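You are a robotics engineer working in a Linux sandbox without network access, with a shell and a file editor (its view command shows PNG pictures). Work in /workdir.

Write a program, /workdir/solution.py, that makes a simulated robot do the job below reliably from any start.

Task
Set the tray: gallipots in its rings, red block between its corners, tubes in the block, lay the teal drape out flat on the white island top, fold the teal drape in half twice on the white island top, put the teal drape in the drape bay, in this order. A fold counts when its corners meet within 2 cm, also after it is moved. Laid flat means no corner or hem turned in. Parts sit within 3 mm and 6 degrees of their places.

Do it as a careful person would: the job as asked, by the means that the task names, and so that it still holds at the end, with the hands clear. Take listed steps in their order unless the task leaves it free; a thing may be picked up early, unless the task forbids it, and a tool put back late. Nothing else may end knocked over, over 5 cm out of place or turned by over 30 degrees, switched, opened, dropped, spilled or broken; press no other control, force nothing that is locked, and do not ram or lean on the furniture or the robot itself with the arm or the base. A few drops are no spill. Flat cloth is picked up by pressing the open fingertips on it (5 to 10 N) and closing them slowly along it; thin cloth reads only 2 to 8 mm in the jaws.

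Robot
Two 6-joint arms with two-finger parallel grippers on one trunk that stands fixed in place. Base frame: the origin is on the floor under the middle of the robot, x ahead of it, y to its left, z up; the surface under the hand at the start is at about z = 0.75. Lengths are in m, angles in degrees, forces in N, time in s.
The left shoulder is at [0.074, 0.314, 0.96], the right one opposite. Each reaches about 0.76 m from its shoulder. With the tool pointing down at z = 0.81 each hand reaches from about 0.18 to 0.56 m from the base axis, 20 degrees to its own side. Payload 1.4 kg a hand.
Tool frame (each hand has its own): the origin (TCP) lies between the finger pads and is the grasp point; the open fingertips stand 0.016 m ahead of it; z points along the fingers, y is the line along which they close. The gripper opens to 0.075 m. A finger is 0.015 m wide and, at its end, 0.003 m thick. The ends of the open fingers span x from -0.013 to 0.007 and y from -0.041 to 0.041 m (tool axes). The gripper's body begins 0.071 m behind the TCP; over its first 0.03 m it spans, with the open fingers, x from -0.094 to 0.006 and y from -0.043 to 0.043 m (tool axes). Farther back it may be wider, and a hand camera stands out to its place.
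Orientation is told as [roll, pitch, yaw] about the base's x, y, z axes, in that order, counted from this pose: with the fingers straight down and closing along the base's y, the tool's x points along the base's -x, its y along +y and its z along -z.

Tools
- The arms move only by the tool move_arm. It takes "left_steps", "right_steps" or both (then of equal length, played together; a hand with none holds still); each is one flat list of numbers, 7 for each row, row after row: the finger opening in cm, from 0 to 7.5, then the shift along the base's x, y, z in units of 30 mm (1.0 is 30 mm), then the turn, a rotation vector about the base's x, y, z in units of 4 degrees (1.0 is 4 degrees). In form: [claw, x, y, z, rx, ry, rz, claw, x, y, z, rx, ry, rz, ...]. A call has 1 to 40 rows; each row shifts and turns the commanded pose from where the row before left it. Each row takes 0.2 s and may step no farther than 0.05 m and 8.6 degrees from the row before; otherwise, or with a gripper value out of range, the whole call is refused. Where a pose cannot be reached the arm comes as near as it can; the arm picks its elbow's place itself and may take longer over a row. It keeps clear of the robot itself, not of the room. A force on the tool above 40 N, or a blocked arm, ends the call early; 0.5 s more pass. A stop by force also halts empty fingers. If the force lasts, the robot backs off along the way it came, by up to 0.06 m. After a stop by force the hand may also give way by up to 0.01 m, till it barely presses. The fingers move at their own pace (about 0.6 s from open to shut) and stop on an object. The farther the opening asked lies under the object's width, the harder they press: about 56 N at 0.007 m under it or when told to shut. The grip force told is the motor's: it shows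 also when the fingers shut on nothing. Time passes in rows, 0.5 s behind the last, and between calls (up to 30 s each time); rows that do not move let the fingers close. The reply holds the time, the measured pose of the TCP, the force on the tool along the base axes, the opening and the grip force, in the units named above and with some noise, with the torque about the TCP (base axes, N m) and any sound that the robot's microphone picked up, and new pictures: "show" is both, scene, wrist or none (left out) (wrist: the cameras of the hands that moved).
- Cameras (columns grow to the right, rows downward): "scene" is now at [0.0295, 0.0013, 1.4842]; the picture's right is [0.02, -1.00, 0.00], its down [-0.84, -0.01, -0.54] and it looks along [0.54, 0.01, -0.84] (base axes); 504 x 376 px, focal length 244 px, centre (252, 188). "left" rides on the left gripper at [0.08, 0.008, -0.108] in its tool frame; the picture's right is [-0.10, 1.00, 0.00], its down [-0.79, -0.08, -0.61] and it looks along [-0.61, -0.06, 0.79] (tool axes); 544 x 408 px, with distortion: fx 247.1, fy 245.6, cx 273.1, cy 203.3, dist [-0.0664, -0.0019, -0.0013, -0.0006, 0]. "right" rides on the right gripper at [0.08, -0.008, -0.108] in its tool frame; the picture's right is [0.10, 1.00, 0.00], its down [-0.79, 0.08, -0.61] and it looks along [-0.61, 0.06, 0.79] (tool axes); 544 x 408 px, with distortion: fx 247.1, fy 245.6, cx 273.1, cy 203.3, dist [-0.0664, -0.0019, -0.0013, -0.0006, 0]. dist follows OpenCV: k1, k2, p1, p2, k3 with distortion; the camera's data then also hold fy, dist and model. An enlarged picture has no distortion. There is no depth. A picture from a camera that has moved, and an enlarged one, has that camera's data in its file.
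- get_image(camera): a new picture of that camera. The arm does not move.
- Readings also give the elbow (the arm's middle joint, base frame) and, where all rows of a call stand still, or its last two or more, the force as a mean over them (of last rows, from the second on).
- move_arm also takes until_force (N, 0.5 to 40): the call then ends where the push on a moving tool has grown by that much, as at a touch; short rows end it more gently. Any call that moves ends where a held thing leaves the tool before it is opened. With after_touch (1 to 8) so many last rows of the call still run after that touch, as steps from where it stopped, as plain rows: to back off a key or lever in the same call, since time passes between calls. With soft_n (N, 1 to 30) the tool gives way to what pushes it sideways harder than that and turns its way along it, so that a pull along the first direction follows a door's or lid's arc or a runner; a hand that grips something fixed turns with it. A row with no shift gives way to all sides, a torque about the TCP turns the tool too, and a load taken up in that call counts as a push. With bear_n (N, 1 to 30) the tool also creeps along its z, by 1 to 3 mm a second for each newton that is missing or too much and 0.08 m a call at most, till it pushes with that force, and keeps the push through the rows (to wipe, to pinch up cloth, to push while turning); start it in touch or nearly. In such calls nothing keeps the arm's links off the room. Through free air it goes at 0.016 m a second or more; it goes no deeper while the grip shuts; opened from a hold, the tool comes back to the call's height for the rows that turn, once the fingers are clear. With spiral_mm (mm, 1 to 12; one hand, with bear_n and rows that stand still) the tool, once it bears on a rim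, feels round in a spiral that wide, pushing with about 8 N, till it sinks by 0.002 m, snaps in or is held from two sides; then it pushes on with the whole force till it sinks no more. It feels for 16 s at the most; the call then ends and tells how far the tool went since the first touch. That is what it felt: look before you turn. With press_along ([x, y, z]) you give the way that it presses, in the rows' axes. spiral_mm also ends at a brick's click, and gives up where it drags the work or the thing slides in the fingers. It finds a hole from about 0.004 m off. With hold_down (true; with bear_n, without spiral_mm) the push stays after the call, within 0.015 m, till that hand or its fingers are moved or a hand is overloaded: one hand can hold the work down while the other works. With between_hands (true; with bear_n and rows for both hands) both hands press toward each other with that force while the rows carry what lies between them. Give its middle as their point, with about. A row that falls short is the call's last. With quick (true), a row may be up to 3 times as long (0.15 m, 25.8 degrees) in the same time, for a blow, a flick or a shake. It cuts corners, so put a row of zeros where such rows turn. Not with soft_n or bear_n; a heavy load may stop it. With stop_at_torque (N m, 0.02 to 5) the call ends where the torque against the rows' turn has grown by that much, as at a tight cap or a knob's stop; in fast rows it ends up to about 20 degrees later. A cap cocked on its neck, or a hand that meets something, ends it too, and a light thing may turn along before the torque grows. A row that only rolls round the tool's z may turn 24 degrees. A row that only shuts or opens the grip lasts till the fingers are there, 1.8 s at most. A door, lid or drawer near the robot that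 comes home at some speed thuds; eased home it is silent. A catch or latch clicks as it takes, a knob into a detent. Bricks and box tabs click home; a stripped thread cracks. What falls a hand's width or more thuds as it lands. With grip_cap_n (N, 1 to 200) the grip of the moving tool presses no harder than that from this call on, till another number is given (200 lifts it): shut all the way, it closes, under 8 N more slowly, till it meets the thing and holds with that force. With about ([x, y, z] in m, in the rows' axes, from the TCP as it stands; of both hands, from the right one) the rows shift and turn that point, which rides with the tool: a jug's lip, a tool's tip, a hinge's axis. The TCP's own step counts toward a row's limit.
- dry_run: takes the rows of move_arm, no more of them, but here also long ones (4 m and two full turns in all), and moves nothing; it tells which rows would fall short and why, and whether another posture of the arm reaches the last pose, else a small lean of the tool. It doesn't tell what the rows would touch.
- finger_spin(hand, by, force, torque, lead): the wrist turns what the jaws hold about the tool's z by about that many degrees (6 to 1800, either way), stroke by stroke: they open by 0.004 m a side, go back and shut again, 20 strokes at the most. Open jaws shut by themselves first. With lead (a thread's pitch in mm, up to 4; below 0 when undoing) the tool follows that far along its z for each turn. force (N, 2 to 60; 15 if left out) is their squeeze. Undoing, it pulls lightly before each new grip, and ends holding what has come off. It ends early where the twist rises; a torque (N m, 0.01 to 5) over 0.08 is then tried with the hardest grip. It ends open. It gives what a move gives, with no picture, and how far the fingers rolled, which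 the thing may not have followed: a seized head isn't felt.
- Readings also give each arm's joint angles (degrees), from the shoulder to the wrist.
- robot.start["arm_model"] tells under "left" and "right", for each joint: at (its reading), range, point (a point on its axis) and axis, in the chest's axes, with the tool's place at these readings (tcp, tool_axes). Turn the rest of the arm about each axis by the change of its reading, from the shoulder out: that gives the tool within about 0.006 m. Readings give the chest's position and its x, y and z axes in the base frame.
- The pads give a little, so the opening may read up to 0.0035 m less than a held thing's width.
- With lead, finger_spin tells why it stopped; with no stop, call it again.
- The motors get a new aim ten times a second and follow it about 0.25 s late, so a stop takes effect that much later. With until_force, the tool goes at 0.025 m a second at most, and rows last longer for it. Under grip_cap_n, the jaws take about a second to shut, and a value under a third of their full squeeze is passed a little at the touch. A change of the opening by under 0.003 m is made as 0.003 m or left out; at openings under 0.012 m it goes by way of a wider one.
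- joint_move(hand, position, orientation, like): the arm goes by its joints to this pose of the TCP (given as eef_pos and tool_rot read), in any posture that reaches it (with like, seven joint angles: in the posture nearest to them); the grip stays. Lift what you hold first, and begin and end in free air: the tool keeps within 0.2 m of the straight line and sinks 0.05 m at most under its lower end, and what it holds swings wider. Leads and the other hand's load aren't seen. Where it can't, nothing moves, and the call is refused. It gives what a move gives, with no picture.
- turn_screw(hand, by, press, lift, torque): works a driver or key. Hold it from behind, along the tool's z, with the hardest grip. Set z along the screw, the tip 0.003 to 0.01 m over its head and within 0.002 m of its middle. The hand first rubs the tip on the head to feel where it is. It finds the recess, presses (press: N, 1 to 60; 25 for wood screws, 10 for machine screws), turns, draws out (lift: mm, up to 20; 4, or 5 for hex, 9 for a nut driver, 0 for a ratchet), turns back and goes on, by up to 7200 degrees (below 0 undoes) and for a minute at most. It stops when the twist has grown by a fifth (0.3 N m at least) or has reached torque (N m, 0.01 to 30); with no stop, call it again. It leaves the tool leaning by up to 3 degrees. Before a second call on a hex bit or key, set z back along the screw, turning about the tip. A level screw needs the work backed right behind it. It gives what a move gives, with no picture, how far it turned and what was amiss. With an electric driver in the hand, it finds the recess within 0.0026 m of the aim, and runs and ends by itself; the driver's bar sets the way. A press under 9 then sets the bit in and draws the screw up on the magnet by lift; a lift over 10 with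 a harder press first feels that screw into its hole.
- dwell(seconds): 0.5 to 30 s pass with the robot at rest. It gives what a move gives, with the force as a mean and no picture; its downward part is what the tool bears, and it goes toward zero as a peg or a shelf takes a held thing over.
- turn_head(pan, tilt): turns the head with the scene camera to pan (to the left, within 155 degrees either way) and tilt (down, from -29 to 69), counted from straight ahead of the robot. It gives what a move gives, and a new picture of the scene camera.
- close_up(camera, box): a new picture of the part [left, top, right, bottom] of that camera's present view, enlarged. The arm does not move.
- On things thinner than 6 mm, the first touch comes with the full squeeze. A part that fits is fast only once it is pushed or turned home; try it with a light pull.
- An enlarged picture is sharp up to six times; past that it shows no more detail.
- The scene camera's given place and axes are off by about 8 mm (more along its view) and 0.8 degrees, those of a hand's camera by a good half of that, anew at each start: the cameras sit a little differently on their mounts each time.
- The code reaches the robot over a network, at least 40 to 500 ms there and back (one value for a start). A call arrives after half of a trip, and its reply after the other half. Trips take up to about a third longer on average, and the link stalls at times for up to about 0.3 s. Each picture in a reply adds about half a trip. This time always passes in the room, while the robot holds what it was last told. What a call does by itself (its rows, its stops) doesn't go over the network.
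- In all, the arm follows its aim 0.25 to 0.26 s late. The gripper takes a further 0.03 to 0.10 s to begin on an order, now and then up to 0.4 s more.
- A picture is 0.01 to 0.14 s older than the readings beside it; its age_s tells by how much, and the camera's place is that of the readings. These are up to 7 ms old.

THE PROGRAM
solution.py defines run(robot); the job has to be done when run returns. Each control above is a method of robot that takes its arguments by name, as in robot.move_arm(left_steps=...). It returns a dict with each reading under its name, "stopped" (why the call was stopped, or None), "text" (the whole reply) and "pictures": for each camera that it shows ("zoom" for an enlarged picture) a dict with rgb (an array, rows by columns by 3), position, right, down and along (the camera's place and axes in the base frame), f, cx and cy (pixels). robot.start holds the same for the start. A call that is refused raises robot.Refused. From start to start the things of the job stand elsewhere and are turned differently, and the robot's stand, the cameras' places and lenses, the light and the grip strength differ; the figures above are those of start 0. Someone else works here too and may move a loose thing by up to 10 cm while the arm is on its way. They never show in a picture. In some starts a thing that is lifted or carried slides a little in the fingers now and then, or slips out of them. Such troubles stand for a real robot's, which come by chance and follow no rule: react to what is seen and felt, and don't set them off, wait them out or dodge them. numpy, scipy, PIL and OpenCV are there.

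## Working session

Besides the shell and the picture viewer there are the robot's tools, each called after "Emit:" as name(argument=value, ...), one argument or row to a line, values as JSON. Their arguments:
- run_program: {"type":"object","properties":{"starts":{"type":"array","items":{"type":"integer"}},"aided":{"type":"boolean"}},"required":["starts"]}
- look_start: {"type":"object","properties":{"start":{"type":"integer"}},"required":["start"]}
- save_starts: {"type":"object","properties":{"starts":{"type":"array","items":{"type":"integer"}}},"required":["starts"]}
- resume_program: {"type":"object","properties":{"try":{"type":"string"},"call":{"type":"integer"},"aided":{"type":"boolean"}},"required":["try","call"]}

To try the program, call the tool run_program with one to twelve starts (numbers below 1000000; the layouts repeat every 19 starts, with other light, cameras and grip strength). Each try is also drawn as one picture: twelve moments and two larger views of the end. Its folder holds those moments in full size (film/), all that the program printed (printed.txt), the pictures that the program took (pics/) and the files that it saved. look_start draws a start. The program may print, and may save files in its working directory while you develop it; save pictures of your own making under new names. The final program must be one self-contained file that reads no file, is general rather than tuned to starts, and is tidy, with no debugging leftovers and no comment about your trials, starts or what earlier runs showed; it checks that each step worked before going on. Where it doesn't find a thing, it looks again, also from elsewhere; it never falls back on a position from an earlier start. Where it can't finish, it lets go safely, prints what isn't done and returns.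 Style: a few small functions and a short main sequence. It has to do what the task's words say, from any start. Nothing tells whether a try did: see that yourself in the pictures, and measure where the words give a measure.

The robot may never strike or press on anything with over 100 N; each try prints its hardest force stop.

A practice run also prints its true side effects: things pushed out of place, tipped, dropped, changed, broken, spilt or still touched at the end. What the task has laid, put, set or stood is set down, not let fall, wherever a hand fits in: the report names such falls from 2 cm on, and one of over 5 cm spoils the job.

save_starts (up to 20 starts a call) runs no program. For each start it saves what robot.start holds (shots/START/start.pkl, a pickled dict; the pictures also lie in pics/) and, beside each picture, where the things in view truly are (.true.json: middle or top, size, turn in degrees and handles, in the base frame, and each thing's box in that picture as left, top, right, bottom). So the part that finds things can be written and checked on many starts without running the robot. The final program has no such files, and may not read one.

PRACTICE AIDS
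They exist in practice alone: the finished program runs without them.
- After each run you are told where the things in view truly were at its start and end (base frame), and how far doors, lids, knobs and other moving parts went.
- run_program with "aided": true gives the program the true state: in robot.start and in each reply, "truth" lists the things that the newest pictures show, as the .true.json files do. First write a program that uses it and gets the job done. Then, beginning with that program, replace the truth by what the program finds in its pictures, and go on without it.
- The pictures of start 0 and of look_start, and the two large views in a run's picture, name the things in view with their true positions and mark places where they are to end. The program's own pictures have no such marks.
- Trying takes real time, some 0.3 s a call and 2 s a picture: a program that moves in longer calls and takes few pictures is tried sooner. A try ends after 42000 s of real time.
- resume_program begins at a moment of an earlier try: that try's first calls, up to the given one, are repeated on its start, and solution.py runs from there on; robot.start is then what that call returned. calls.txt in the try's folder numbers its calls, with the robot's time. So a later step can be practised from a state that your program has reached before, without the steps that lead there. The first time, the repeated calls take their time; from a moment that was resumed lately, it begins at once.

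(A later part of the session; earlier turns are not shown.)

```bash
cd /workdir && cat dev/p5_drape.py && cat dev/d0.py dev/e28.py
```

```text
# ---------------------------------------------------------------- holding the drape by a hem

FINGER_END = 0.016
BESIDE = 0.008                 # a hem is taken with one finger on it and one so far beside it
LEANS, ROLLS = np.arange(-35, 71, 5), np.arange(-42, 91, 6)


class Hold:
    """A hand's place on a hem, so far along it from a corner; `inward` points across the hem into the cloth."""

    def __init__(self, arm, corner, along, reach, inward, side, lean=0, roll=0):
        self.arm, self.corner, self.along, self.reach, self.inward = arm, corner, along, reach, inward
        self.side, self.lean, self.roll = side, lean, roll
        self.aside = 0      # from the middle of the fingertips to the guided one, along the tool's y

    @property
    def tip(self):
        return placed(self.arm.pose, [0, self.aside, FINGER_END])

    def pose(self, tip, lean, roll):
        """The tool's pose, leaning along the hem and rolled inwards about it, with the fingertips there."""
        upright = hand_pose(tip, heading(self.inward) + 90 * self.side, lean)
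        axes = turn(np.cross(self.inward, UP) * np.radians(roll)) @ upright[:3, :3]
        return frame(tip - axes @ [0, self.aside, FINGER_END], axes)

    def place(self, corner):
        """Where the fingertips belong when the corner lies there."""
        return level(corner + self.along * self.reach + self.inward * self.taken, TOP)

    def sight(self, view, doubt):
        """Finds the corner, and the hand's place on the hem, in a picture; tells whether both show."""
        points = teal_outline(view)
        corner = sight_corner(points, self.corner, self.along, self.inward, doubt) if self.reach else self.corner
        hem = None if corner is None else sight_hem(points, corner + self.along * self.reach, self.inward)
        if hem is not None:
            self.corner, self.hem = corner, level(hem, TOP)
        return hem is not None

    def ease(self, tips, roll, other, rolls=ROLLS, force=0):
        """The lean and roll nearest to the wanted ones that reach these places at ease beside the other arm."""
        best = (np.inf, None)
        for cost, *tilt in sorted((1.5 * abs(a - self.lean) + abs(b - roll), a, b) for a in LEANS for b in rolls):
            if cost >= best[0]:
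                break
            for tip in tips:
                cost += self.arm.strain(self.pose(tip, *tilt), other, force) / len(tips) if cost < best[0] else 0
            best = min(best, (cost, tilt), key=lambda option: option[0])
        if best[1] is None:
            raise Failed(f"the drape is out of the {self.arm.side} arm's reach")
        return best[1]


def look_at_hem(rig, hold, tilt):
    """Brings the hand over its place on the hem, and returns a picture that shows the corner."""
    arm = hold.arm
    for back, doubt in ((0.07, 0.04), (0.15, 0.12), (0.07, 0.04), (0.11, 0.12), (0.07, 0.04)):
        tip = level(hold.corner + hold.along * hold.reach + hold.inward * 0.01, TOP)
        away = unit(UP * 0.4 - hold.pose(tip, *hold.ease([tip], tilt, NO_BALLS))[:3, 2])
        over = tip + away * back
        rig.travel({arm: hold.pose(over, *hold.ease([tip + UP * 0.01, over], tilt, rig.hull_beside(arm)))})
        view = rig.look(arm)
        if hold.sight(view, doubt) and doubt < 0.05:
            return view
    raise Slipped("the drape's hem was not where it had been seen")


def scoop(rig, hold, tilt, bite, force):
    """Presses one fingertip on the cloth and sweeps the hem up against it with the other."""
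    arm = hold.arm
    for bite in bite + np.array([0, 0.003, 0.006, 0.009]):
        arm.opening = opening = bite + BESIDE
        view = look_at_hem(rig, hold, tilt)
        for _ in range(4):
            tip = hold.hem + hold.inward * (bite - opening / 2)
            lean, _ = hold.ease([tip, tip + hold.inward * opening / 2], tilt, rig.hull_beside(arm), [tilt], force)
            lower = rig.press(arm, hold.pose(tip, lean, tilt), force)
            view.refresh()
            hold.sight(view, 0.04)
            off = (hold.tip - hold.hem) @ hold.inward + opening / 2 - bite
            log('NOTE press', arm.side, round(lower, 4), 'lean', lean, 'off', round(off, 4), 'J3', round(np.degrees(arm.angles[2])))
            if abs(lower) < 0.004 and abs(off) < 0.004:
                break
        inner = level(hold.tip + hold.inward * opening / 2, TOP)
        widths = np.r_[np.arange(opening - 0.005, 0.0115, -0.005), 0]
        poses = [hold.pose(inner - hold.inward * max(width, 0.003) / 2, lean, tilt) for width in widths]
        if rig.play({arm: arm.aims(poses, -force * UP)}, {arm: widths}):
            rig.grip([arm], 0)
        rig.move({arm: [shifted(poses[-1], UP * 0.012)]}, speed=0.05, learn=False)
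        hold.taken = (inner - hold.hem) @ hold.inward
        log('NOTE scoop', arm.side, arm.width, 'taken', round(hold.taken, 4), 'reach', round((inner - hold.corner) @ hold.along, 4))
        if arm.width > 0.0008:
            hold.reach, hold.start, hold.lean = (inner - hold.corner) @ hold.along, inner, lean
            return
        rig.grip([arm], opening)
        rig.move({arm: [shifted(poses[0], UP * 0.05)]})
    raise Failed("the drape's hem could not be picked up")


def gather(rig, hold):
    """Sets a fingertip on the table on either side of a corner, and shuts them on all its layers."""
    arm, opening, force = hold.arm, 0.065, 12
    for hold.taken in (0.014, 0.017, 0.02):
        arm.opening, hold.reach = opening, hold.taken
        view = look_at_hem(rig, hold, 0)
        for _ in range(4):
            lean, _ = hold.ease([hold.place(hold.corner)], 0, rig.hull_beside(arm), [0], force)
            lower = rig.press(arm, hold.pose(hold.place(hold.corner), lean, 0), force)
            view.refresh()
            hold.sight(view, 0.04)
            if max(abs(lower), apart(hold.tip, hold.place(hold.corner))) < 0.004:
                break
        pose, start = hold.pose(level(hold.tip, TOP), lean, 0), level(hold.tip, TOP)
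        widths = np.r_[np.arange(opening - 0.008, 0.0115, -0.008), 0]
        if rig.play({arm: arm.aims([pose] * len(widths), -force * UP)}, {arm: widths}):
            rig.grip([arm], 0)
        rig.move({arm: [shifted(pose, UP * 0.012)]}, speed=0.05, learn=False)
        log('NOTE gather', arm.side, arm.width, 'lean', lean)
        if arm.width > 0.0008:
            hold.start, hold.lean = start, lean
            return
        rig.grip([arm], opening)
        rig.move({arm: [shifted(pose, UP * 0.05)]})
    raise Failed("the drape's corner could not be picked up")


def carry(rig, ways, rolls=None, speed=0.12, spare=0):
    """Takes the fingertips of each hold through its points, all in step."""
    last, paths = {hold: hold.tip for hold in ways}, {hold.arm: [] for hold in ways}
    hulls = {arm: arm.hull(arm.angles + arm.offsets) for arm in rig.arms}
    for index, ends in enumerate(zip(*ways.values())):
        count = int(max(np.linalg.norm(end - last[hold]) for hold, end in zip(ways, ends)) / (0.6 * speed)) + 1
        for tips in np.linspace(list(last.values()), ends, count + 1)[1:]:
            for hold, tip in zip(ways, tips):
                arm, other = hold.arm, hulls[rig.other(hold.arm)]
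                pose = hold.pose(tip, *hold.ease([tip + spare], hold.roll if rolls is None else rolls[index], other))
                paths[arm].append(pose)
                hulls[arm] = arm.hull(arm.solve(pose)[0] + arm.offsets)
        last = dict(zip(ways, ends))
    rig.move(paths, speed=speed)
    if any(hold.arm.opening == 0 and hold.arm.width < 0.0008 for hold in ways):
        raise Slipped("the drape slipped out of the fingers")


def let_go(rig, holds, surface=TOP):
    """Sets the held corners down, opens the fingers away from the cloth and withdraws."""
    aims, widths = {}, [0.012, 0.024, 0.036]
    for hold in holds:
        pose = shifted(hold.arm.pose, UP * (surface + 0.003 - hold.tip[2]))
        for _ in range(2):
            if abs(rig.press(hold.arm, pose, 4)) < 0.006:
                break
        outward = -hold.inward * (abs(hold.side) == 1)
        aims[hold.arm] = hold.arm.aims([shifted(hold.arm.pose, outward * width / 2 + UP * 0.005) for width in widths], np.zeros(3))
    probe(rig, 'down')
    rig.play(aims, {hold.arm: widths for hold in holds})
    carry(rig, {hold: hold.tip + np.outer([0.035, 0.09], UP) for hold in holds})
    rest(rig, [hold.arm for hold in holds])


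def rest(rig, arms):
    for arm in arms[::-1]:
        rig.travel({arm: rest_pose(arm)})


# ---------------------------------------------------------------- sliding the drape under the fingertips

def easiest(arm, poses, other=NO_BALLS, force=0):
    """The first of some lists of poses that the arm takes at ease, else the least awkward one."""
    best = (np.inf, None)
    for option in poses:
        strain = max(arm.strain(pose, other, force) for pose in option)
        if strain == 0:
            return option
        best = min(best, (strain, option), key=lambda found: found[0])
    if best[1] is None:
        raise Failed(f"a place is out of the {arm.side} arm's reach")
    return best[1]


def tip_pose(tip, yaw, lean):
    return hand_pose(tip, yaw, lean) @ frame([0, 0, -FINGER_END])


def fingertip_poses(arm, tips, other, least_lean=0):
    """Poses, all turned alike, that take the fingertips through these points on the cloth."""
    bearing = arm.bearing(tips[len(tips) // 2])
    return easiest(arm, ([tip_pose(level(tip, CLOTH), bearing + yaw, lean) for tip in tips]
                         for lean in range(least_lean, 51, 5) for yaw in (0, -22, 22, -45, 45, 90, -90)), other, 5)


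def touch_cloth(rig, arm, pose, force, opening=0.012):
    arm.opening = opening
    rig.travel({arm: backed(pose, 0.045)})
    for _ in range(3):
        if abs(rig.press(arm, pose, force)) < 0.004:
            break


def lift_fingers(rig, arms):
    rig.move({arm: [shifted(arm.pose, UP * 0.012), backed(arm.pose, 0.08)] for arm in arms}, speed=0.08, learn=False)


def slide_cloth(rig, arm, point, shift, force=5):
    """Presses the fingertips on the cloth and slides it along."""
    touch_cloth(rig, arm, fingertip_poses(arm, [point, point + shift], rig.hull_beside(arm))[0], force)
    start, way = arm.pose, unit(shift)
    done, push = 0.0, force * (0.5 * way - UP)
    for _ in range(3):
        lead = np.linalg.norm(shift) - done if done else 0
        steps = np.linspace(done, np.linalg.norm(shift) + lead, 2 + int(np.linalg.norm(shift) / 0.006))[1:]
        rig.play({arm: arm.aims([shifted(start, way * step) for step in steps], push)})
        done = (arm.point - start[:3, 3]) @ way
        log('NOTE slide', start[:3, 3], shift, arm.point - start[:3, 3])
        if done > np.linalg.norm(shift) - 0.002:
            break
    lift_fingers(rig, [arm])


# ---------------------------------------------------------------- spreading, folding and stowing the drape

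def within_reach(rig):
    """The ends of the drape's near hem, after they have been pushed clear of the robot."""
    for _ in range(3):
        left, right = near_hem(survey_drape(rig))
        across = unit(left - right)
        ends = [(rig.left, left, -across), (rig.right, right, across)]
        close = [(arm, end, along) for arm, end, along in ends if end[0] < 0.258]
        for arm, end, along in close:
            slide_cloth(rig, arm, end + np.cross(across, UP) * 0.05 + along * 0.05, toward(0) * (0.28 - end[0]))
            rest(rig, [arm])
        if not close:
            return left, right
    raise Failed("the drape's hem lies too near the robot")


def spread(rig, tray):
    """Lifts the drape by its near hem till it hangs free, swings it out and lays it down towards the robot."""
    left, right = within_reach(rig)
    across = unit(left - right)
    inward = np.cross(across, UP)
    holds = [Hold(rig.left, left, -across, P['spread'], inward, -1), Hold(rig.right, right, across, P['spread'], inward, -1)]
    for hold in holds:
        scoop(rig, hold, 1, 0.029, 10)
    high = DRAPE[0] - holds[0].taken + 0.035
    carry(rig, {hold: [hold.start + inward * 0.1 + UP * 0.17, hold.start + inward * 0.12 + UP * high] for hold in holds},
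          [20, 60])
    rim = placed(tray, TRAY_RIM).min(0)
    corner = level([max(0.262, rim[0] - 0.017), rim[1] - 0.037], TOP)
    span, run = np.linalg.norm(holds[0].start - holds[1].start), 0.625 - corner[0]
    for hold in holds:
        hold.inward, hold.lean = toward(0), 0
    ends = {hold: corner + [hold.taken, -holds[0].reach - aside, 0] for hold, aside in zip(holds, (0, span))}
    carry(rig, {hold: [end + [run - 0.135, 0, high]] for hold, end in ends.items()}, [75])
    rig.call("dwell", seconds=1.5)
    path = np.array([[run, 0, high], [run - 0.02, 0, run - 0.02], [0.2, 0, 0.225], [0.03, 0, 0.065]])
    carry(rig, {hold: end + path for hold, end in ends.items()}, [75, 70, 45, 10], speed=0.23)
    carry(rig, {hold: [end + UP * 0.02] for hold, end in ends.items()}, speed=0.08)
    let_go(rig, holds)


def smooth(rig):
    """Draws the far corners forward where a ridge keeps a side short."""
    corners = four_corners(survey_drape(rig))
    for near, far, other in (corners[[0, 3, 2]], corners[[1, 2, 3]]):
        way, short = unit(far - near), DRAPE[0] - np.linalg.norm(far - near)
        if short > 0.014:
            slide_cloth(rig, rig.right, far - way * 0.06 + unit(other - far) * 0.045, way * (short - 0.006))
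    rest(rig, [rig.right])


def take_near_corners(rig, layers):
    """Takes the drape at both ends of its near side: one layer by the hem, more of them by the corners."""
    left, right, far_right, far_left = four_corners(survey_drape(rig))
    way = unit(far_left + far_right - left - right)
    across = np.cross(way, UP)
    if layers == 1:
        holds = [Hold(rig.left, left, across, P['fold'], way, -1, lean=15), Hold(rig.right, right, -across, P['fold'], way, -1)]
    else:
        holds = [Hold(rig.left, left, across, 0.014, way, -0.5, lean=30), Hold(rig.right, right, -across, 0.014, way, 0.5, lean=30)]
    for hold in holds[::-1]:
        scoop(rig, hold, 1, 0.028, 10) if layers == 1 else gather(rig, hold)
    return holds


def lined_up(holds, corner):
    """The places of the fingertips when the held side lies square to the robot, with its left end at this corner."""
    span = apart(holds[0].start, holds[1].start)
    for hold, yaw in zip(holds, (-90, 90)):
        hold.inward, hold.along = toward(0), toward(yaw)
    return {hold: holds[0].place(corner) + toward(-90) * aside for hold, aside in zip(holds, (0, span))}


def swing_under(rig, ends, length, roll):
    """Swings the hanging drape's free end towards the robot, drops it there, and lays out the lower half."""
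    high = length + 0.012
    carry(rig, {hold: [end + [0.21, 0, high]] for hold, end in ends.items()}, [roll])
    rig.call("dwell", seconds=1.5)
    corners(rig)
    path = [[0.13, 0, high], [0.05, 0, high], [0.02, 0, high - 0.015], [0.04, 0, high - 0.105], [0.07, 0, high - 0.145]]
    poses = {hold.arm: [hold.pose(tip, *hold.ease([tip], roll, NO_BALLS)) for tip in end + path] for hold, end in ends.items()}
    rig.play({arm: arm.aims(poses[arm], np.zeros(3)) for arm in poses}, quick=True)
    corners(rig)
    carry(rig, {hold: [end + [length / 2 + 0.025, 0, length / 2 - 0.035]] for hold, end in ends.items()}, [roll / 4])


def free_corners(rig, ends, width):
    """The corners of the half that lies on the island, or None where one is turned in."""
    guesses = {hold: level(2 * end - hold.place(end), CLOTH) for hold, end in ends.items()}
    points = teal_outline(rig.zoom([guess + [side, side, 0] for guess in guesses.values() for side in (-0.1, 0.1)]))
    free = {hold: sight_corner(points, guess, hold.along, hold.inward, 0.08) for hold, guess in guesses.items()}
    log('NOTE laid', [None if f is None else ((f - guesses[h]) * 1000).round()[:2] for h, f in free.items()]); corners()
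    if all(corner is not None for corner in free.values()) and abs(apart(*free.values()) - width) < 0.018:
        return free
    return None


def landing_places(holds, free):
    """Where the fingertips go for the held corners to meet the free ones, without stretching the hem."""
    ends = [hold.place(free[hold]) for hold in holds]
    excess = max(0, apart(*ends) - apart(holds[0].start, holds[1].start) - 0.002)
    log('NOTE closer', round(excess, 4))
    return {hold: end + hold.along * excess / 2 for hold, end in zip(holds, ends)}


def fold(rig, tray, layers):
    """Lays the drape's far half out upside down, and brings the held half back over it."""
    length, width, margin, roll = (DRAPE[0], DRAPE[1], 0.035, 60) if layers == 1 else (DRAPE[1], DRAPE[0] / 2, 0.085, 0)
    holds = take_near_corners(rig, layers)
    corners(rig)
    carry(rig, {hold: [hold.start + hold.inward * 0.1 + UP * 0.17] for hold in holds}, [roll / 3])
    ends = lined_up(holds, [0.285, right_rim(tray) - margin, TOP])
    for _ in range(4):
        swing_under(rig, ends, length, roll)
        free = free_corners(rig, ends, width)
        if free:
            break
    else:
        raise Failed("the drape's free end would not lie flat")
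    for stages in ([(0.5, 0.68), (0.27, 0.44)], [(0.08, 0.22)], [(0, 0.12)]):
        carry(rig, {hold: end + (length / 2 - 0.02) * np.array(stages) @ [hold.inward, UP]
                    for hold, end in landing_places(holds, free).items()}, speed=0.1)
        for hold in holds:
            corner = sight_corner(teal_outline(rig.look(hold.arm)), free[hold], hold.along, hold.inward, 0.04)
            note_free(hold, corner, free)
            free[hold] = free[hold] if corner is None or stages[0][0] == 0 else corner
    ends = landing_places(holds, free)
    rig.settle({hold.arm: shifted(hold.arm.pose, end + UP * 0.018 - hold.tip) for hold, end in ends.items()}, 0.0015, 2)
    let_go(rig, holds, TOP + 0.002 * layers)


def right_rim(tray):
    return placed(tray, TRAY_RIM)[:, 1].min()


def turn_strip(rig, tray):
    """Slides the folded drape round under both hands, so that its crease faces the tray."""
    corners, rim = four_corners(survey_drape(rig)), right_rim(tray)
    knots = np.array([[*corners.mean(0)[:2], heading([1, -1, -1, 1] @ corners) - 90],
                      [0.43, rim - 0.23, 30], [0.47, rim - 0.21, 60], [0.49, rim - 0.19, 93]])
    path = np.vstack([knots[0], *(np.linspace(a, b, 4)[1:] for a, b in zip(knots, knots[1:]))])
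    poses, other = {}, NO_BALLS
    for arm, spot, lean in zip(rig.arms, ([0.05, 0.125, 0], [-0.06, -0.03, 0]), (25, 5)):
        tips = [placed(upright(level(place, CLOTH), place[2]), spot) for place in path]
        first, *poses[arm] = fingertip_poses(arm, tips, other, lean)
        other = arm.hull(arm.solve(poses[arm][-1])[0] + arm.offsets)
        touch_cloth(rig, arm, first, 4, 0)
    rig.move(poses, speed=0.08, push=-4 * UP)
    lift_fingers(rig, rig.arms)
    rest(rig, rig.arms)


def stow(rig, tray):
    """Lifts the packet by its near corners, and lays it into the bay with its last crease ahead."""
    holds = take_near_corners(rig, 4)
    corners(rig)
    carry(rig, {hold: hold.start + np.array([[0.05, 0, 0.12], [0.13, 0, 0.23]]) for hold in holds})
    ends = lined_up(holds, placed(tray, BAY + [-0.075, 0.102, 0]))
    carry(rig, {hold: [end + [0.11, 0, 0.22]] for hold, end in ends.items()})
    probe(rig, 'over')
    carry(rig, {hold: end + np.array([[0.11, 0, 0.13], [0.03, 0, 0.06], [0, 0, 0.025]]) for hold, end in ends.items()}, speed=0.1)
    let_go(rig, holds, FLOOR)
STEP=[0]; AT=['start']
def begin(robot):
    if robot.start['time']>1:
        rig,st=restore(robot); STEP[0]=st.get('step',0); AT[0]=st['name']; return rig,st['tray']
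    rig=Rig(robot); tray=get_bearings(rig)
    log('tray',tray[:3,3],heading(tray[:3,0]),TRUTH['transfer tray'][0]['centre'],rig.head_errors)
    dump(rig,'cal',tray=tray); return rig,tray
def set_tubes(rig,tray):
    for a in rig.arms: a.obstacles=np.array([[*placed(tray,CORNERS+[0,s,z]),0.016] for s in(-0.015,0.015) for z in (0.072,0.05)])
PROBE=[True]
def probe(rig,name):
    if PROBE[0]: log('NOTE probe',name); snap(rig)
def report(rig,name,tray):
    pts=survey_drape(rig); c=corners(); log('NOTE',name,'sides',side_lengths(four_corners(pts)),'AB DC AD BC AC BD',[int(1000*np.linalg.norm(c[i]-c[j])) for i,j in((0,1),(3,2),(0,3),(1,2),(0,2),(1,3))])
    dump(rig,name,tray=tray)
def set_tubes(rig,tray):
    rim=np.vstack([np.linspace(a,b,16) for a,b in zip(TRAY_RIM,np.roll(TRAY_RIM,1,0))])
    for a in rig.arms: a.obstacles=np.vstack([np.c_[placed(tray,rim)-UP*0.008,np.full(64,0.014)],[[*placed(tray,CORNERS+[0,s,z]),0.016] for s in(-0.015,0.015) for z in (0.072,0.05)]])
def holds_of(rig,st):
    hs=[]
    for a,d in zip(rig.arms,st['holds']):
        h=Hold.__new__(Hold); h.__dict__.update(d); h.arm=a; hs.append(h)
    return hs
LAYOUTS={0: [0.434, -0.245], 1: [0.413, -0.225], 2: [0.353, -0.274], 3: [0.429, -0.178], 4: [0.443, -0.259], 5: [0.461, -0.187], 6: [0.432, -0.176], 7: [0.428, -0.198], 8: [0.418, -0.247], 9: [0.462, -0.344], 10: [0.485, -0.261], 11: [0.469, -0.171], 12: [0.436, -0.18], 13: [0.36, -0.146], 14: [0.379, -0.332], 15: [0.414, -0.339], 16: [0.407, -0.274], 17: [0.376, -0.252], 18: [0.411, -0.253]}
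def layout(robot):
    c=np.array([t for t in robot.start['truth'] if t['name']=='teal drape'][0]['centre'][:2])
    return min(LAYOUTS,key=lambda k:np.linalg.norm(c-LAYOUTS[k]))
def inspect(rig,arm,p,yaws=(90,)):
    box=p+np.array([[.045,.045,0],[-.045,-.045,0],[.045,-.045,0],[-.045,.045,0]])
    for yaw in yaws:
        pose,=easiest(arm,([viewing_pose(p,yaw+dy,lean,0.2)] for lean in range(5,56,5) for dy in (0,-20,-40,-60)),rig.hull_beside(arm))
        rig.travel({arm:pose}); rig.zoom(box,arm)
def true_nudges(rig):
    R=rig.right
    for rnd in range(3):
        rig.travel({R:rest_pose(R)}); c=corners(rig); moved=False
        for top,bot in ((0,1),(3,2)):
            p=level(c[bot],CLOTH)
            rig.zoom(p+np.array([[.06,.06,0],[-.06,-.06,0]]))
        for top,bot in ((0,1),(3,2)):
            p=level(c[bot],CLOTH); e=level(c[bot]-c[top],0)
            if rnd==0: inspect(rig,R,p)
            if np.linalg.norm(e)>0.006 and rnd<2:
                a=unit(level(c[2]+c[1]-2*c[bot],0)); b=np.cross(UP,a); b*=np.sign(b[1])
                slide_cloth(rig,R,level(c[top],CLOTH)+0.02*(a+b),e); moved=True
        if not moved: break
    rig.travel({R:rest_pose(R)})
NAMES={GALLIPOT:'steel gallipot',BLOCK:'red tube block',TUBE:'flushing tube'}
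def check(part,tray,pose):
    if not TRUTH: return
    O=level(np.array(TRUTH['transfer tray'][0]['centre'])+[-0.1277,-0.0012,0],FLOOR); c=placed(np.linalg.inv(tray)@pose,UP*part.size[2]/2)
    if part is TUBE: O=np.array(TRUTH['red tube block'][0]['centre'])-UP*0.014-CORNERS
    t=min(TRUTH[NAMES[part]],key=lambda t:np.linalg.norm(t['centre']-O-c))
    log('NOTE    true-est',((t['centre']-O-c)*1000).round(1),'tilt',t['tilt'])
def guarded(f):
    def run(robot):
        try: f(robot)
        except Exception as e:
            import traceback; log('NOTE FAILED',repr(e),[(fr.name,fr.lineno) for fr in traceback.extract_tb(e.__traceback__)])
    return run

def pairs(rig,name,ps=((0,3),(1,2))):
    c=corners(rig); log('NOTE',name,[((c[a]-c[b])*1000).round().astype(int).tolist() for a,b in ps],'max',int(1000*max(np.linalg.norm(c[a]-c[b]) for a,b in (ps if len(ps)==2 else [(i,j) for i in range(4) for j in range(i)])))); return c
FOUR=((0,3),(1,3),(2,3))
def note_free(hold,corner,free):
    if not TRUTH: return
    c=np.array(TRUTH['teal drape'][0]['own_corners']); true=c[np.linalg.norm(c-free[hold],axis=1).argmin()]
    log('NOTE free',hold.arm.side,None if corner is None else (((corner-free[hold])[:2]*1000).round(),((corner-true)[:2]*1000).round()))
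def report(rig,name,tray,ps=((0,3),(1,2))):
    pts=survey_drape(rig); log('NOTE sides',(side_lengths(four_corners(pts))*1000).round()); pairs(None,name,ps); dump(rig,name,tray=tray,step=STEP[0]+1)
P=dict(spread=0.05,fold=0.05)
def cloth_chain(rig,tray,last=99):
    TWO=((0,3),(1,2))
    steps=[('flat',lambda:(spread(rig,tray),smooth(rig)),((0,1),(3,2))),('fold1',lambda:fold(rig,tray,1),TWO),('turned',lambda:turn_strip(rig,tray),TWO),
      ('fold2',lambda:fold(rig,tray,2),FOUR),('bay',lambda:stow(rig,tray),FOUR)]
    for k in range(STEP[0],min(last,len(steps))):
        STEP[0]=k; name,f,ps=steps[k]; f(); report(rig,name,tray,ps)
@guarded
def run(robot):
    if robot.start['time']<1 and layout(robot) in (3,9,4,0): P['spread']=0.075
    rig,tray=begin(robot); set_tubes(rig,tray); cloth_chain(rig,tray)
```

```bash
cd /workdir && cat dev/p1_base.py dev/p4_drape_sight.py dev/dbg.py
```

```text
"""Sets the transfer tray, then spreads the teal drape, folds it twice and lays it in its bay."""
import cv2
import numpy as np
from scipy.optimize import least_squares
from scipy.spatial.transform import Rotation

TOP = 0.75                     # height of the island top
FLOOR = TOP + 0.004            # height of the tray's floor
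UP = np.array([0.0, 0.0, 1.0])
FINGERS_DOWN = np.diag([-1.0, 1.0, -1.0])
OPEN = 0.075


class Failed(Exception):
    """A step did not work, and trying again has not helped."""


class Slipped(Failed):
    """A thing has left its place or the fingers; the step can begin again."""


# ---------------------------------------------------------------- geometry

def turn(vector):
    return cv2.Rodrigues(np.asarray(vector, float))[0]


def turn_between(a, b):
    return Rotation.from_matrix(b[:3, :3] @ a[:3, :3].T).as_rotvec()


def frame(origin, axes=np.eye(3)):
    pose = np.eye(4)
    pose[:3, :3], pose[:3, 3] = axes, origin
    return pose


def shifted(pose, shift, spin=(0, 0, 0)):
    """The pose moved, and turned about its own origin, in base axes."""
    return frame(pose[:3, 3] + shift, turn(spin) @ pose[:3, :3])


def gap(a, b):
    return np.r_[b[:3, 3] - a[:3, 3], turn_between(a, b)]


def placed(pose, points):
    return np.asarray(points, float) @ pose[:3, :3].T + pose[:3, 3]


def level(xy, z):
    return np.array([xy[0], xy[1], z])


def unit(vector):
    return vector / np.linalg.norm(vector, axis=-1, keepdims=True)


def heading(vector):
    return np.degrees(np.arctan2(vector[1], vector[0]))


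def toward(yaw):
    return np.array([np.cos(np.radians(yaw)), np.sin(np.radians(yaw)), 0.0])


def wrapped(angle, period=360):
    return (angle + period / 2) % period - period / 2


def hand_pose(point, yaw, lean=0.0):
    """Tool pose with a level closing line, the fingers leaning towards yaw."""
    return frame(point, turn(UP * np.radians(yaw)) @ turn([0, -np.radians(lean), 0]) @ FINGERS_DOWN)


class View:
    """A picture with its camera: `told` is the camera's pose as read, `pose` the corrected one."""

    def __init__(self, picture, correct, cast):
        axes = np.stack([picture["right"], picture["down"], picture["along"]], axis=1)
        self.told = frame(picture["position"], Rotation.from_matrix(axes).as_matrix())
        self.correct = correct
        self.refresh()
        self.lens = np.array([[picture["f"], 0, picture["cx"] - 0.5],
                              [0, picture.get("fy", picture["f"]), picture["cy"] - 0.5], [0, 0, 1]])
        self.dist = np.array(picture.get("dist", np.zeros(5)), float)
        self.rgb = (picture["rgb"] / cast).astype(np.float32)
        self.size = np.array(self.rgb.shape[1::-1])

    def refresh(self):
        self.pose = self.correct(self.told)

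    @property
    def origin(self):
        return self.pose[:3, 3]

    def project(self, points):
        local = placed(np.linalg.inv(self.pose), points)
        flat = local[..., :2] / np.maximum(local[..., 2:], 1e-3)
        x, y = np.moveaxis(np.clip(flat, -1.6, 1.6), -1, 0)
        k1, k2, p1, p2, k3 = self.dist
        r2 = x * x + y * y
        k = 1 + r2 * (k1 + r2 * (k2 + r2 * k3))
        bent = [x * k + 2 * p1 * x * y + p2 * (r2 + 2 * x * x), y * k + 2 * p2 * x * y + p1 * (r2 + 2 * y * y)]
        return np.stack(bent, axis=-1) * self.lens.diagonal()[:2] + self.lens[:2, 2]

    def local_rays(self, pixels):
        pixels = np.asarray(pixels, float).reshape(-1, 1, 2)
        if not len(pixels):
            return np.zeros((0, 3))
        flat = cv2.undistortPointsIter(pixels, self.lens, self.dist, None, None, (3, 20, 1e-6))[:, 0]
        return np.c_[flat, np.ones(len(flat))]

    def rays(self, pixels):
        return self.local_rays(pixels) @ self.pose[:3, :3].T

    def on_level(self, pixels, z):
        return meet_level(self.origin, self.rays(pixels), z)

    def shows(self, pixels, margin=3):
        return np.all((pixels > margin) & (pixels < self.size - 1 - margin), axis=-1)

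    def sample(self, image, points):
        return sample(image, self.project(points))


def meet_level(origin, rays, z):
    return origin + rays * ((z - origin[2]) / np.minimum(rays[:, 2], -1e-6))[:, None]


def sample(image, pixels):
    """Image values at fractional pixels, which come as rows by columns by 2."""
    pixels = pixels.astype(np.float32)
    return cv2.remap(image, pixels[..., 0], pixels[..., 1], cv2.INTER_LINEAR, borderMode=cv2.BORDER_REPLICATE)


def colour_cast(rgb):
    """A camera's colour cast, judged from the lighter ones of the pixels that are nearly grey."""
    some = rgb[::4, ::4].reshape(-1, 3).astype(float)
    some = some[(some.max(1) < 250) & (some.min(1) > 0.55 * some.max(1)) & (some.min(1) > 50)]
    if len(some) < 200:
        return np.ones(3)
    some = some[some[:, 0] >= np.median(some[:, 0])]
    return np.median(some / some.mean(1, keepdims=True), axis=0)


# ---------------------------------------------------------------- arms

JOINTS = [0, 1, 3, 4, 5, 6]                                    # the third reading is no joint
FRICTION = np.radians([0.2, 0.55, 0.45, 0.45, 0.4, 0.35])      # how far a moving joint trails its aim
STIFFNESS = np.array([80.0, 80, 80, 20, 10, 10])               # N m / rad
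SAG = 0.00015                                                  # m / N by which the arm bends unread
ELBOW_BENT = np.radians(27)
STAND = np.array([0.176, 0.44, 0.858])                          # the arms keep out of this box round the robot
HAND_BALLS = np.array([[0.08, 0, -0.108, 0.026], [0.03, 0, -0.14, 0.015],          # camera and its rod
                       [-0.044, 0.018, -0.112, 0.046], [-0.044, -0.018, -0.112, 0.046],
                       [-0.01, 0.042, -0.09, 0.018], [-0.01, -0.042, -0.09, 0.018], [-0.03, 0, -0.06, 0.035]])
LINK_RADII = (0.06, 0.045, 0.04, 0.04)
NO_BALLS = np.zeros((0, 4))


class Arm:
    """Kinematics of one arm, with the errors of its joint readings and of its camera's mount."""

    def __init__(self, side, start):
        model, chest = start["arm_model"][side], np.array(start["chest position"])
        self.side = side
        self.zero = np.radians(model["at"])[JOINTS]
        self.limits = np.radians(model["range"])[JOINTS] + np.radians([4, -4])
        self.limits[2, 0] = ELBOW_BENT
        self.points = np.array(model["point"])[JOINTS] + chest
        self.axes = unit(np.array(model["axis"])[JOINTS])
        self.tool = frame(model["tcp"] + chest, Rotation.from_matrix(np.transpose(model["tool_axes"])).as_matrix())
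        self.offsets, self.mount = np.zeros(6), np.zeros(6)
        self.lead = np.array([-FRICTION, FRICTION])   # aim minus angle, turning down and up
        self.way = np.zeros(6)
        self.obstacles = NO_BALLS
        self.read(start)
        self.aim, self.opening = self.angles, OPEN

    def read(self, reply):
        axes = Rotation.from_euler("xyz", reply[self.side + "_tool_rot"], degrees=True).as_matrix()
        told = frame(reply[self.side + "_eef_pos"], axes @ FINGERS_DOWN)
        self.angles = np.radians(reply[self.side + "_joint angles"])[JOINTS]
        pose, jacobian = self.forward(self.angles)
        weight = np.array([1, 1, 1, 0.1, 0.1, 0.1])
        self.angles = self.angles + damped_solve(jacobian * weight[:, None], gap(pose, told) * weight, 0.05)
        self.told = told
        self.width = reply[self.side + "_width"]
        self.force = np.array(reply[self.side + "_contact_force"])

    def chain(self, angles):
        """The joints' points and axes, and the tool's pose, at these joint angles."""
        chain, points, axes = np.eye(4), [], []
        for point, axis, angle in zip(self.points, self.axes, angles - self.zero):
            points.append(placed(chain, point))
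            axes.append(chain[:3, :3] @ axis)
            spin = turn(axis * angle)
            chain = chain @ frame(point - spin @ point, spin)
        return np.array(points), np.array(axes), chain @ self.tool

    def forward(self, angles):
        """Tool pose and Jacobian at these joint angles."""
        points, axes, pose = self.chain(angles)
        return pose, np.vstack([np.cross(axes, pose[:3, 3] - points).T, axes.T])

    def hull(self, angles):
        """Balls, as x, y, z and radius, that cover the hand and then the arm."""
        points, _, pose = self.chain(angles)
        links = [np.c_[np.linspace(a, b, 7), np.full(7, radius)]
                 for a, b, radius in zip(points[1:], points[2:], LINK_RADII)]
        return np.vstack([np.c_[placed(pose, HAND_BALLS[:, :3]), HAND_BALLS[:, 3]], *links])

    def solve(self, pose, angles=None):
        """Joint readings that put the tool at this true pose, and whether they reach it."""
        if angles is None:
            swing = np.radians(self.bearing(pose[:3, 3])) * self.axes[0, 2]
            angles = np.r_[swing, np.radians([25, 95, 50, 90, 0])]
        weight, miss = np.array([1, 1, 1, 0.2, 0.2, 0.2]), 0
        for _ in range(30):
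            now, jacobian = self.forward(angles + self.offsets)
            error = gap(now, pose) * weight
            if np.linalg.norm(error) < 5e-5 or abs(miss - np.linalg.norm(error)) < 0.01 * miss:
                break
            miss = np.linalg.norm(error)
            step = damped_solve(jacobian * weight[:, None], error, 0.01)
            angles = np.clip(angles + step * min(1, 0.4 / np.abs(step).max()), *self.limits.T)
        return angles, np.linalg.norm(error) < 1e-3

    def strain(self, pose, other=NO_BALLS, force=0):
        """How awkward a pose is: infinite where it is out of reach or the hand has no room."""
        angles, found = self.solve(pose)
        if not found or np.any(np.abs(angles[:, None] - self.limits) < 0.05) or self.room(angles, force) < 0:
            return np.inf
        crowding = max(0, 0.045 - ball_gap(self.hull(angles + self.offsets), other))
        return max(0, 50 - np.degrees(angles[2])) + 1500 * crowding

    def reaches(self, *poses):
        return all(self.strain(pose) < np.inf for pose in poses)

    def room(self, angles, force=0):
        """The hand's distance from the robot's stand, from the island and from what stands on it."""
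        aim = angles + self.yielding(angles, -UP * force) if force else angles
        told, true = self.hull(aim)[:len(HAND_BALLS)], self.hull(angles + self.offsets)
        stand = (np.abs(told[:, :3]) - told[:, 3:] - STAND).max(1).min()
        return min(stand, (true[:, 2] - true[:, 3]).min() - TOP - 0.006, ball_gap(true, self.obstacles))

    def yielding(self, angles, push):
        """How far the joints' aims have to lie beyond their angles for the tool to push so."""
        return self.forward(angles)[1][:3].T @ push / STIFFNESS

    def bearing(self, point):
        return heading(point - self.points[0])

    def true_tool(self, angles, told, offsets):
        return self.forward(angles + offsets)[0] @ np.linalg.inv(self.forward(angles)[0]) @ told

    @property
    def pose(self):
        return self.true_tool(self.angles, self.told, self.offsets)

    @property
    def point(self):
        return self.pose[:3, 3]

    def correct_by(self, shift):
        """Takes it that the tool truly lies shifted by so much from where it was thought to be."""
        self.offsets = self.offsets + damped_solve(self.forward(self.angles)[1], np.r_[shift, 0, 0, 0], 0.02)

    def camera_correction(self):
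        """A function from the camera's told pose to its true one, for the present posture."""
        angles, told = self.angles, self.told

        def correct(camera, errors=None):
            errors = np.r_[self.offsets, self.mount] if errors is None else errors
            on_tool = shifted(np.linalg.inv(told) @ camera, errors[6:9], errors[9:])
            return self.true_tool(angles, told, errors[:6]) @ on_tool
        return correct

    def aims(self, poses, push):
        """Joint aims that follow the poses, leading friction and pushing with the given force."""
        angles, aims = self.angles, []
        for pose in poses:
            before, angles = angles, self.solve(pose, angles)[0]
            if np.linalg.norm(self.forward(angles + self.offsets)[0][:3, 3] - pose[:3, 3]) > 0.01:
                raise Failed(f"a place is out of the {self.side} arm's reach")
            self.way = np.clip(self.way + (angles - before) / np.radians(0.06), -1, 1)
            lead = (self.lead[0] * (1 - self.way) + self.lead[1] * (1 + self.way)) / 2
            aims.append(angles + lead + self.yielding(angles, push))
        self.goal = angles
        return aims

    def learn_lead(self):
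        self.aim = self.angles + np.clip(self.aim - self.angles, -0.035, 0.035)
        short = np.clip(self.goal - self.angles, -0.01, 0.01) * 0.6
        self.lead += np.outer([1, 0], short * (self.way < -0.5)) + np.outer([0, 1], short * (self.way > 0.5))
        self.lead = np.clip(self.lead, np.array([-3 * FRICTION, -FRICTION]), np.array([FRICTION, 3 * FRICTION]))

    def row(self, aim, opening):
        step = gap(self.forward(self.aim)[0], self.forward(aim)[0])
        self.aim = aim
        return [opening * 100, *(step[:3] / 0.03), *(np.degrees(step[3:]) / 4)]


def ball_gap(some, others):
    gaps = np.linalg.norm(some[:, None, :3] - others[:, :3], axis=2) - some[:, 3:] - others[:, 3]
    return gaps.min(initial=1.0)


def damped_solve(matrix, wanted, damping):
    return matrix.T @ np.linalg.solve(matrix @ matrix.T + damping ** 2 * np.eye(len(wanted)), wanted)


def steps_needed(a, b, shift, degrees):
    step = gap(a, b)
    return max(1, int(np.ceil(max(np.linalg.norm(step[:3]) / shift, np.degrees(np.linalg.norm(step[3:])) / degrees))))


class Rig:
    """The robot: moves its arms along true poses and takes pictures with corrected cameras."""

    def __init__(self, robot):
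        self.robot = robot
        self.left, self.right = self.arms = [Arm(side, robot.start) for side in ("left", "right")]
        self.head_errors = np.zeros(6)
        self.casts = {camera: colour_cast(picture["rgb"]) for camera, picture in robot.start["pictures"].items()}
        self.scene = self.view(robot.start["pictures"]["scene"])
        self.eyes = {arm: (self.view(robot.start["pictures"][arm.side], arm), arm.pose) for arm in self.arms}

    def other(self, arm):
        return self.right if arm is self.left else self.left

    def hull_beside(self, arm):
        other = self.other(arm)
        return other.hull(other.angles + other.offsets)

    def view(self, picture, arm=None):
        if arm:
            return View(picture, arm.camera_correction(), self.casts[arm.side])
        return View(picture, self.correct_head, self.casts["scene"])

    def correct_head(self, camera, errors=None):
        errors = self.head_errors if errors is None else errors
        return camera @ frame(errors[:3], turn(errors[3:]))

    def call(self, tool, **arguments):
        reply = getattr(self.robot, tool)(**arguments)
        for arm in self.arms:
            if arm.side + "_eef_pos" in reply:
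                arm.read(reply)
        return reply

    def look(self, arm=None):
        """A whole picture from this arm's camera, or from the head's."""
        camera = arm.side if arm else "scene"
        view = self.view(self.call("get_image", camera=camera)["pictures"][camera], arm)
        if not arm:
            self.scene = view
        return view

    def zoom(self, points, arm=None):
        """A picture from this arm's camera, or from the head's, enlarged to hold these points."""
        whole = self.scene
        if arm:
            whole, hand = self.eyes[arm]
            points = placed(hand @ np.linalg.inv(arm.pose), points)
        pixels, size = whole.project(points), whole.size
        half = size / 2 * np.clip((np.ptp(pixels, axis=0) / size).max(), 1 / 6, 1)
        middle = np.clip((pixels.min(0) + pixels.max(0)) / 2, half, size - half)
        box = [int(round(edge)) for edge in (*(middle - half), *(middle + half))]
        return self.view(self.call("close_up", camera=arm.side if arm else "scene", box=box)["pictures"]["zoom"], arm)

    def play(self, aims, openings=None, **options):
        """Sends the arms through joint aims; returns why they were stopped, or None."""
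        if self.clearance(aims) < 0.008:
            raise Failed("the arms would get in each other's way")
        rows, longest = {arm: [] for arm in aims}, (0.14, 24) if options.get("quick") else (0.047, 8)
        for index in range(len(next(iter(aims.values())))):
            ends = {arm: (arm.aim, aims[arm][index]) for arm in aims}
            parts = max(steps_needed(arm.forward(a)[0], arm.forward(b)[0], *longest) for arm, (a, b) in ends.items())
            for arm, (a, b) in ends.items():
                opening = openings[arm][index] if openings else arm.opening
                rows[arm] += [arm.row(a + (b - a) * (part + 1) / parts, opening) for part in range(parts)]
                arm.opening = opening
        for first in range(0, len(next(iter(rows.values()))), 40):
            steps = {arm.side + "_steps": np.ravel(rows[arm][first:first + 40]).tolist() for arm in aims}
            reply = self.call("move_arm", **steps, **options)
            halted = [arm for arm in aims if reply["stopped"] or f"{arm.side} hand out of reach" in reply["text"]]
            for arm in halted:
                arm.aim, arm.way = arm.angles, np.zeros(6)
            if halted:
                return reply["stopped"] or "out of reach"
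        return None

    def clearance(self, aims):
        """How near the arms come to each other on their way through these joint aims."""
        count = len(next(iter(aims.values())))
        hulls = [[arm.hull(angles + arm.offsets) for angles in aims.get(arm, [arm.angles] * count)] for arm in self.arms]
        return min(map(ball_gap, *hulls))

    def move(self, paths, speed=0.18, push=(0, 0, 0), learn=True, **options):
        """Takes each arm in straight lines through its poses, all in step."""
        last, poses = {arm: arm.pose for arm in paths}, {arm: [] for arm in paths}
        for index in range(len(next(iter(paths.values())))):
            count = max(steps_needed(last[arm], paths[arm][index], speed * 0.2, 7.5) for arm in paths)
            for arm in paths:
                step = gap(last[arm], paths[arm][index])
                poses[arm] += [shifted(last[arm], step[:3] * part, step[3:] * part)
                               for part in np.arange(1, count + 1) / count]
                last[arm] = paths[arm][index]
        stopped = self.play({arm: arm.aims(poses[arm], np.array(push)) for arm in paths}, **options)
        if learn and not stopped and not np.any(push):
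            for arm in paths:
                arm.learn_lead()
        return stopped

    def travel(self, goals, **options):
        """Swings each arm through the free air to its pose, round its own base and evenly in height."""
        if not all(arm.solve(pose)[1] for arm, pose in goals.items()):
            raise Failed("a place is out of reach")
        ends = {arm: (arm.angles, arm.solve(pose)[0]) for arm, pose in goals.items()}
        count = max(max(steps_needed(arm.pose, goals[arm], 0.033, 5.5), int(np.abs(b - a).max() / 0.11))
                    for arm, (a, b) in ends.items())
        paths = {arm: [arm.forward(angles + arm.offsets)[0] for angles in np.linspace(a, b, count + 1)[1:]]
                 for arm, (a, b) in ends.items()}
        for arm, path in paths.items():
            for pose, z in zip(path, np.linspace(arm.point[2], path[-1][2, 3], count + 1)[1:]):
                pose[2, 3] = z
        return self.move(paths, speed=0.23, **options)

    def settle(self, poses, within=0.001, tries=4):
        """Repeats a move until friction leaves the tools no farther off than that."""
        for _ in range(tries):
            off = {arm: [pose] for arm, pose in poses.items() if np.linalg.norm(pose[:3, 3] - arm.point) > within}
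            if not off or self.move(off):
                break

    def press(self, arm, pose, force):
        """Presses on a surface that is expected at this pose; returns how much lower it was felt."""
        self.move({arm: [shifted(pose, UP * 0.012)]}, speed=0.1)
        stages = [(0.009, 0), (0.006, 0), (0.003, 0), (0, 0), (0, 1 / 3), (0, 2 / 3), (0, 1)]
        self.play({arm: [arm.aims([shifted(pose, UP * z)], -UP * force * part)[0] for z, part in stages]})
        lower = pose[2, 3] - arm.point[2] - force * SAG
        arm.correct_by(UP * lower)
        return lower

    def grip(self, arms, opening, steps=1, **options):
        openings = {arm: np.linspace(arm.opening, opening, steps + 1)[1:] for arm in arms}
        return self.play({arm: [arm.aim] * steps for arm in arms}, openings, **options)



# ---------------------------------------------------------------- seeing the drape

CLOTH = TOP + 0.002                # height of the drape's hems
DRAPE = np.array([0.412, 0.353])    # its length and width


def teal_mask(view):
    """The drape's pixels, with those that its sheen makes pale."""
    red, green, blue = colours(view)
    hue, strength = (blue < 1.12 * green) & (blue > red), (green - red - 4) / (green + red + 1)
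    _, labels = cv2.connectedComponents((hue & (strength > 0.075)).astype(np.uint8))
    sure = np.bincount(labels[hue & (strength > 0.22)], minlength=labels.max() + 1)
    return (sure > np.maximum(20, 0.02 * np.bincount(labels.ravel())))[labels] & (labels > 0)


def teal_outline(view, z=CLOTH):
    """Points along the drape's outline, where it shows against something light."""
    mask = teal_mask(view)
    if mask.sum() < 100:
        return np.zeros((0, 3))
    pixels = outline(view, mask, view.rgb[..., 0])
    lightest = cv2.dilate(colours(view)[0], np.ones((7, 7)))[tuple(np.round(pixels).astype(int).T[::-1])]
    return view.on_level(pixels[lightest > 1.3 * np.median(view.rgb[..., 0][mask]) + 15], z)


def flat_points(points):
    return np.asarray(points, np.float32)[:, :2].copy()


def survey_drape(rig):
    """The drape's outline in an enlarged picture from the head."""
    for view in head_views(rig):
        patches = [view.on_level(pixels_of(blob), CLOTH) for blob in blobs(teal_mask(view), 300)]
        patch = next((patch for patch in patches if np.linalg.norm(patch.mean(0)[:2]) < 0.85), None)
        if patch is not None and view.shows(view.project(patch)).all():
            hull = cv2.convexHull(flat_points(patch))
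            points = teal_outline(rig.zoom(np.vstack([patch + [0.03, 0.03, 0], patch - [0.03, 0.03, 0]])))
            points = points[[cv2.pointPolygonTest(hull, point, True) > -0.015 for point in flat_points(points)]]
            if len(points) > 100:
                return points
    raise Failed("the drape was not found")


def near_hem(points):
    """The left and right ends of the widest side that faces the robot and is about straight."""
    hull = cv2.approxPolyDP(cv2.convexHull(flat_points(points)), 0.005, True)[:, 0]
    hull = np.c_[hull, np.full(len(hull), CLOTH)]
    sides = [(a, b) for a in hull for b in hull
             if a[1] > b[1] and ((a - hull) @ np.cross(unit(a - b), UP)).max() < 0.022]
    return max(sides, key=lambda side: side[0][1] - side[1][1])


def four_corners(points):
    """The corners of an outline: near left, near right, far right and far left."""
    yaw = wrapped(cv2.minAreaRect(flat_points(points))[2], 90)
    return np.array([points[(points @ toward(yaw + angle)).argmax()] for angle in (135, 225, 315, 45)])


def side_lengths(corners):
    return np.linalg.norm(corners - np.roll(corners, -1, axis=0), axis=1)


def sight_corner(points, guess, along, inward, doubt):
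    """The corner of an outline, near the guess, from which its sides run these two ways; or None."""
    near = points[np.linalg.norm((points - guess)[:, :2], axis=1) < doubt + 0.015]
    if not len(near):
        return None
    tip = corner = near[(near @ (along + inward)).argmin()]
    for way, across in ((along, inward), (inward, along)):
        run, aside = (points - tip) @ way, (points - tip) @ across
        aside = aside[(np.abs(run - 0.02) < 0.011) & (np.abs(aside) < 0.6 * run)]
        if len(aside) < 3:
            return None
        corner = corner + across * np.median(aside)
    return corner if apart(corner, guess) < doubt else None


def sight_hem(points, guess, inward):
    """The point of an outline that lies straight in or out from the guess; or None."""
    depth, aside = (points - guess) @ inward, (points - guess) @ np.cross(UP, inward)
    depth = depth[(np.abs(aside) < 0.025) & (np.abs(depth) < 0.03)]
    return guess + inward * np.median(depth) if len(depth) >= 6 else None


def has_size(points, sides, play):
    """Whether an outline is a rectangle with these sides, ahead and across, so that nothing is turned in or out."""
    corners = four_corners(points)
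    polygon = flat_points(corners)
    astray = np.percentile([abs(cv2.pointPolygonTest(polygon, point, True)) for point in flat_points(points)], 99)
    log('NOTE size', ((side_lengths(corners) - np.tile(sides[::-1], 2)) * 1000).round(), round(astray * 1000))
    return max(*np.abs(side_lengths(corners) - np.tile(sides[::-1], 2)), astray) < play

# ---- development only
import builtins, pickle, time
np.set_printoptions(precision=4,suppress=True,linewidth=200)
_LOG=open("log.txt","w")
def log(*a): builtins.print(*a,file=_LOG,flush=True)
TRUTH={}
_call=Rig.call
_N=[0]
_T=[time.process_time()]
def call(self,tool,**kw):
    cpu=time.process_time()-_T[0]
    r=_call(self,tool,**kw); _N[0]+=1; _T[0]=time.process_time()
    if r.get('truth'):
        names={t['name'] for t in r['truth']}
        for n in names: TRUTH[n]=[t for t in r['truth'] if t['name']==n]
    s=f"#{_N[0]} {tool} t={r.get('time')}"+(f" cpu={cpu:.1f}" if cpu>1 else '')
    for a in self.arms:
        if a.side+'_steps' in kw:
            e=''
            if hasattr(a,'goal'): e='err '+str(((a.forward(a.angles)[0]-a.forward(a.goal)[0])[:3,3]*1000).round(1))+str(np.degrees(a.angles-a.goal).round(1))
            s+=f" | {a.side[0]} n={len(kw[a.side+'_steps'])//7} at {a.point} {e} F{a.force} w={a.width} g={r[a.side+'_grasp_force']}"
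    s+=' '+str({k:v for k,v in kw.items() if not k.endswith('_steps')} or '')
    extra=[l for l in r['text'].split('\n') if not l.startswith(('time','left_','right_','chest','head','left joints','right joints')) and 'times; it has' not in l]
    log(s,*extra)
    return r
Rig.call=call
_view=Rig.view
VIEWS=[]
def view(self,picture,arm=None):
    v=_view(self,picture,arm); v.n=_N[0]
    pickle.dump(dict(n=_N[0],picture={k:x for k,x in picture.items()},pose=v.pose,side=arm and arm.side,tool=arm.pose if arm else None,width=arm.width if arm else None,arms=[a.pose for a in self.arms],state=[{k:x for k,x in a.__dict__.items()} for a in self.arms],head=self.head_errors,cast=self.casts[arm.side if arm else 'scene'],truth=dict(TRUTH)),open(f'view_{_N[0]:03d}.pkl','wb'))
    return v
Rig.view=view
def dump(rig,name,**extra):
    pickle.dump(dict(arms=[{k:v for k,v in a.__dict__.items()} for a in rig.arms],head=rig.head_errors,casts=rig.casts,eyes=[(rig.eyes[a][0].pose,rig.eyes[a][0].lens,rig.eyes[a][0].dist,rig.eyes[a][0].size,rig.eyes[a][1]) for a in rig.arms],n=_N[0],**extra),open(name+'.pkl','wb'))
    log('DUMP',name,'at call',_N[0])
def drape_truth(rig):
    t=TRUTH.get('teal drape')
    if t: log('DRAPE',{k:v for k,v in t[0].items() if k not in('name','corners')}); return np.array(t[0]['own_corners'])

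def restore(robot):
    import base64
    sts=[pickle.loads(base64.b64decode(x)) for x in STATE]
    st=min(sts,key=lambda st:sum(np.abs(np.radians(robot.start[d['side']+'_joint angles'])[JOINTS]-d['angles']).sum() for d in st['arms'])+abs(st['time']-robot.start['time'])*(0.01 if st['time'] else 0))
    rig=Rig.__new__(Rig); rig.robot=robot; rig.arms=[]
    for d in st['arms']:
        a=Arm.__new__(Arm); a.obstacles=np.zeros((0,4)); a.__dict__.update(d); rig.arms.append(a)
    rig.left,rig.right=rig.arms; rig.head_errors=st['head']; _N[0]=st['n']
    rig.casts=st.get('casts') or {c:np.ones(3) for c in('scene','left','right')}
    rig.eyes={}
    for a,e in zip(rig.arms,st.get('eyes',[None,None])):
        if e is None: rig.eyes[a]=(rig.look(a),a.pose); continue
        v=View.__new__(View); v.pose,v.lens,v.dist,v.size=e[:4]; rig.eyes[a]=(v,e[4])
    rig.look()
    return rig,st
def corners(rig=None):
    if rig: rig.look()
    t=TRUTH['teal drape'][0]; c=np.array(t['own_corners'])
    log('DRAPE',(c[:,:3]*1000).round().astype(int).tolist(),{k:v for k,v in t.items() if k not in('name','corners','own_corners','box','centre','size')})
    return c
def snap(rig,pts=None):
    c=corners(rig) if pts is None else pts
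    m=np.array(TRUTH['teal drape'][0]['centre']); pts=np.vstack([c,m])
    return rig.zoom(np.vstack([pts+[0.06,0.06,0],pts-[0.06,0.06,0]]))

_clear=Rig.clearance
def clearance(self,aims):
    c=_clear(self,aims)
    if c<0.03: log('NOTE clearance',round(c,3))
    return c
Rig.clearance=clearance
```

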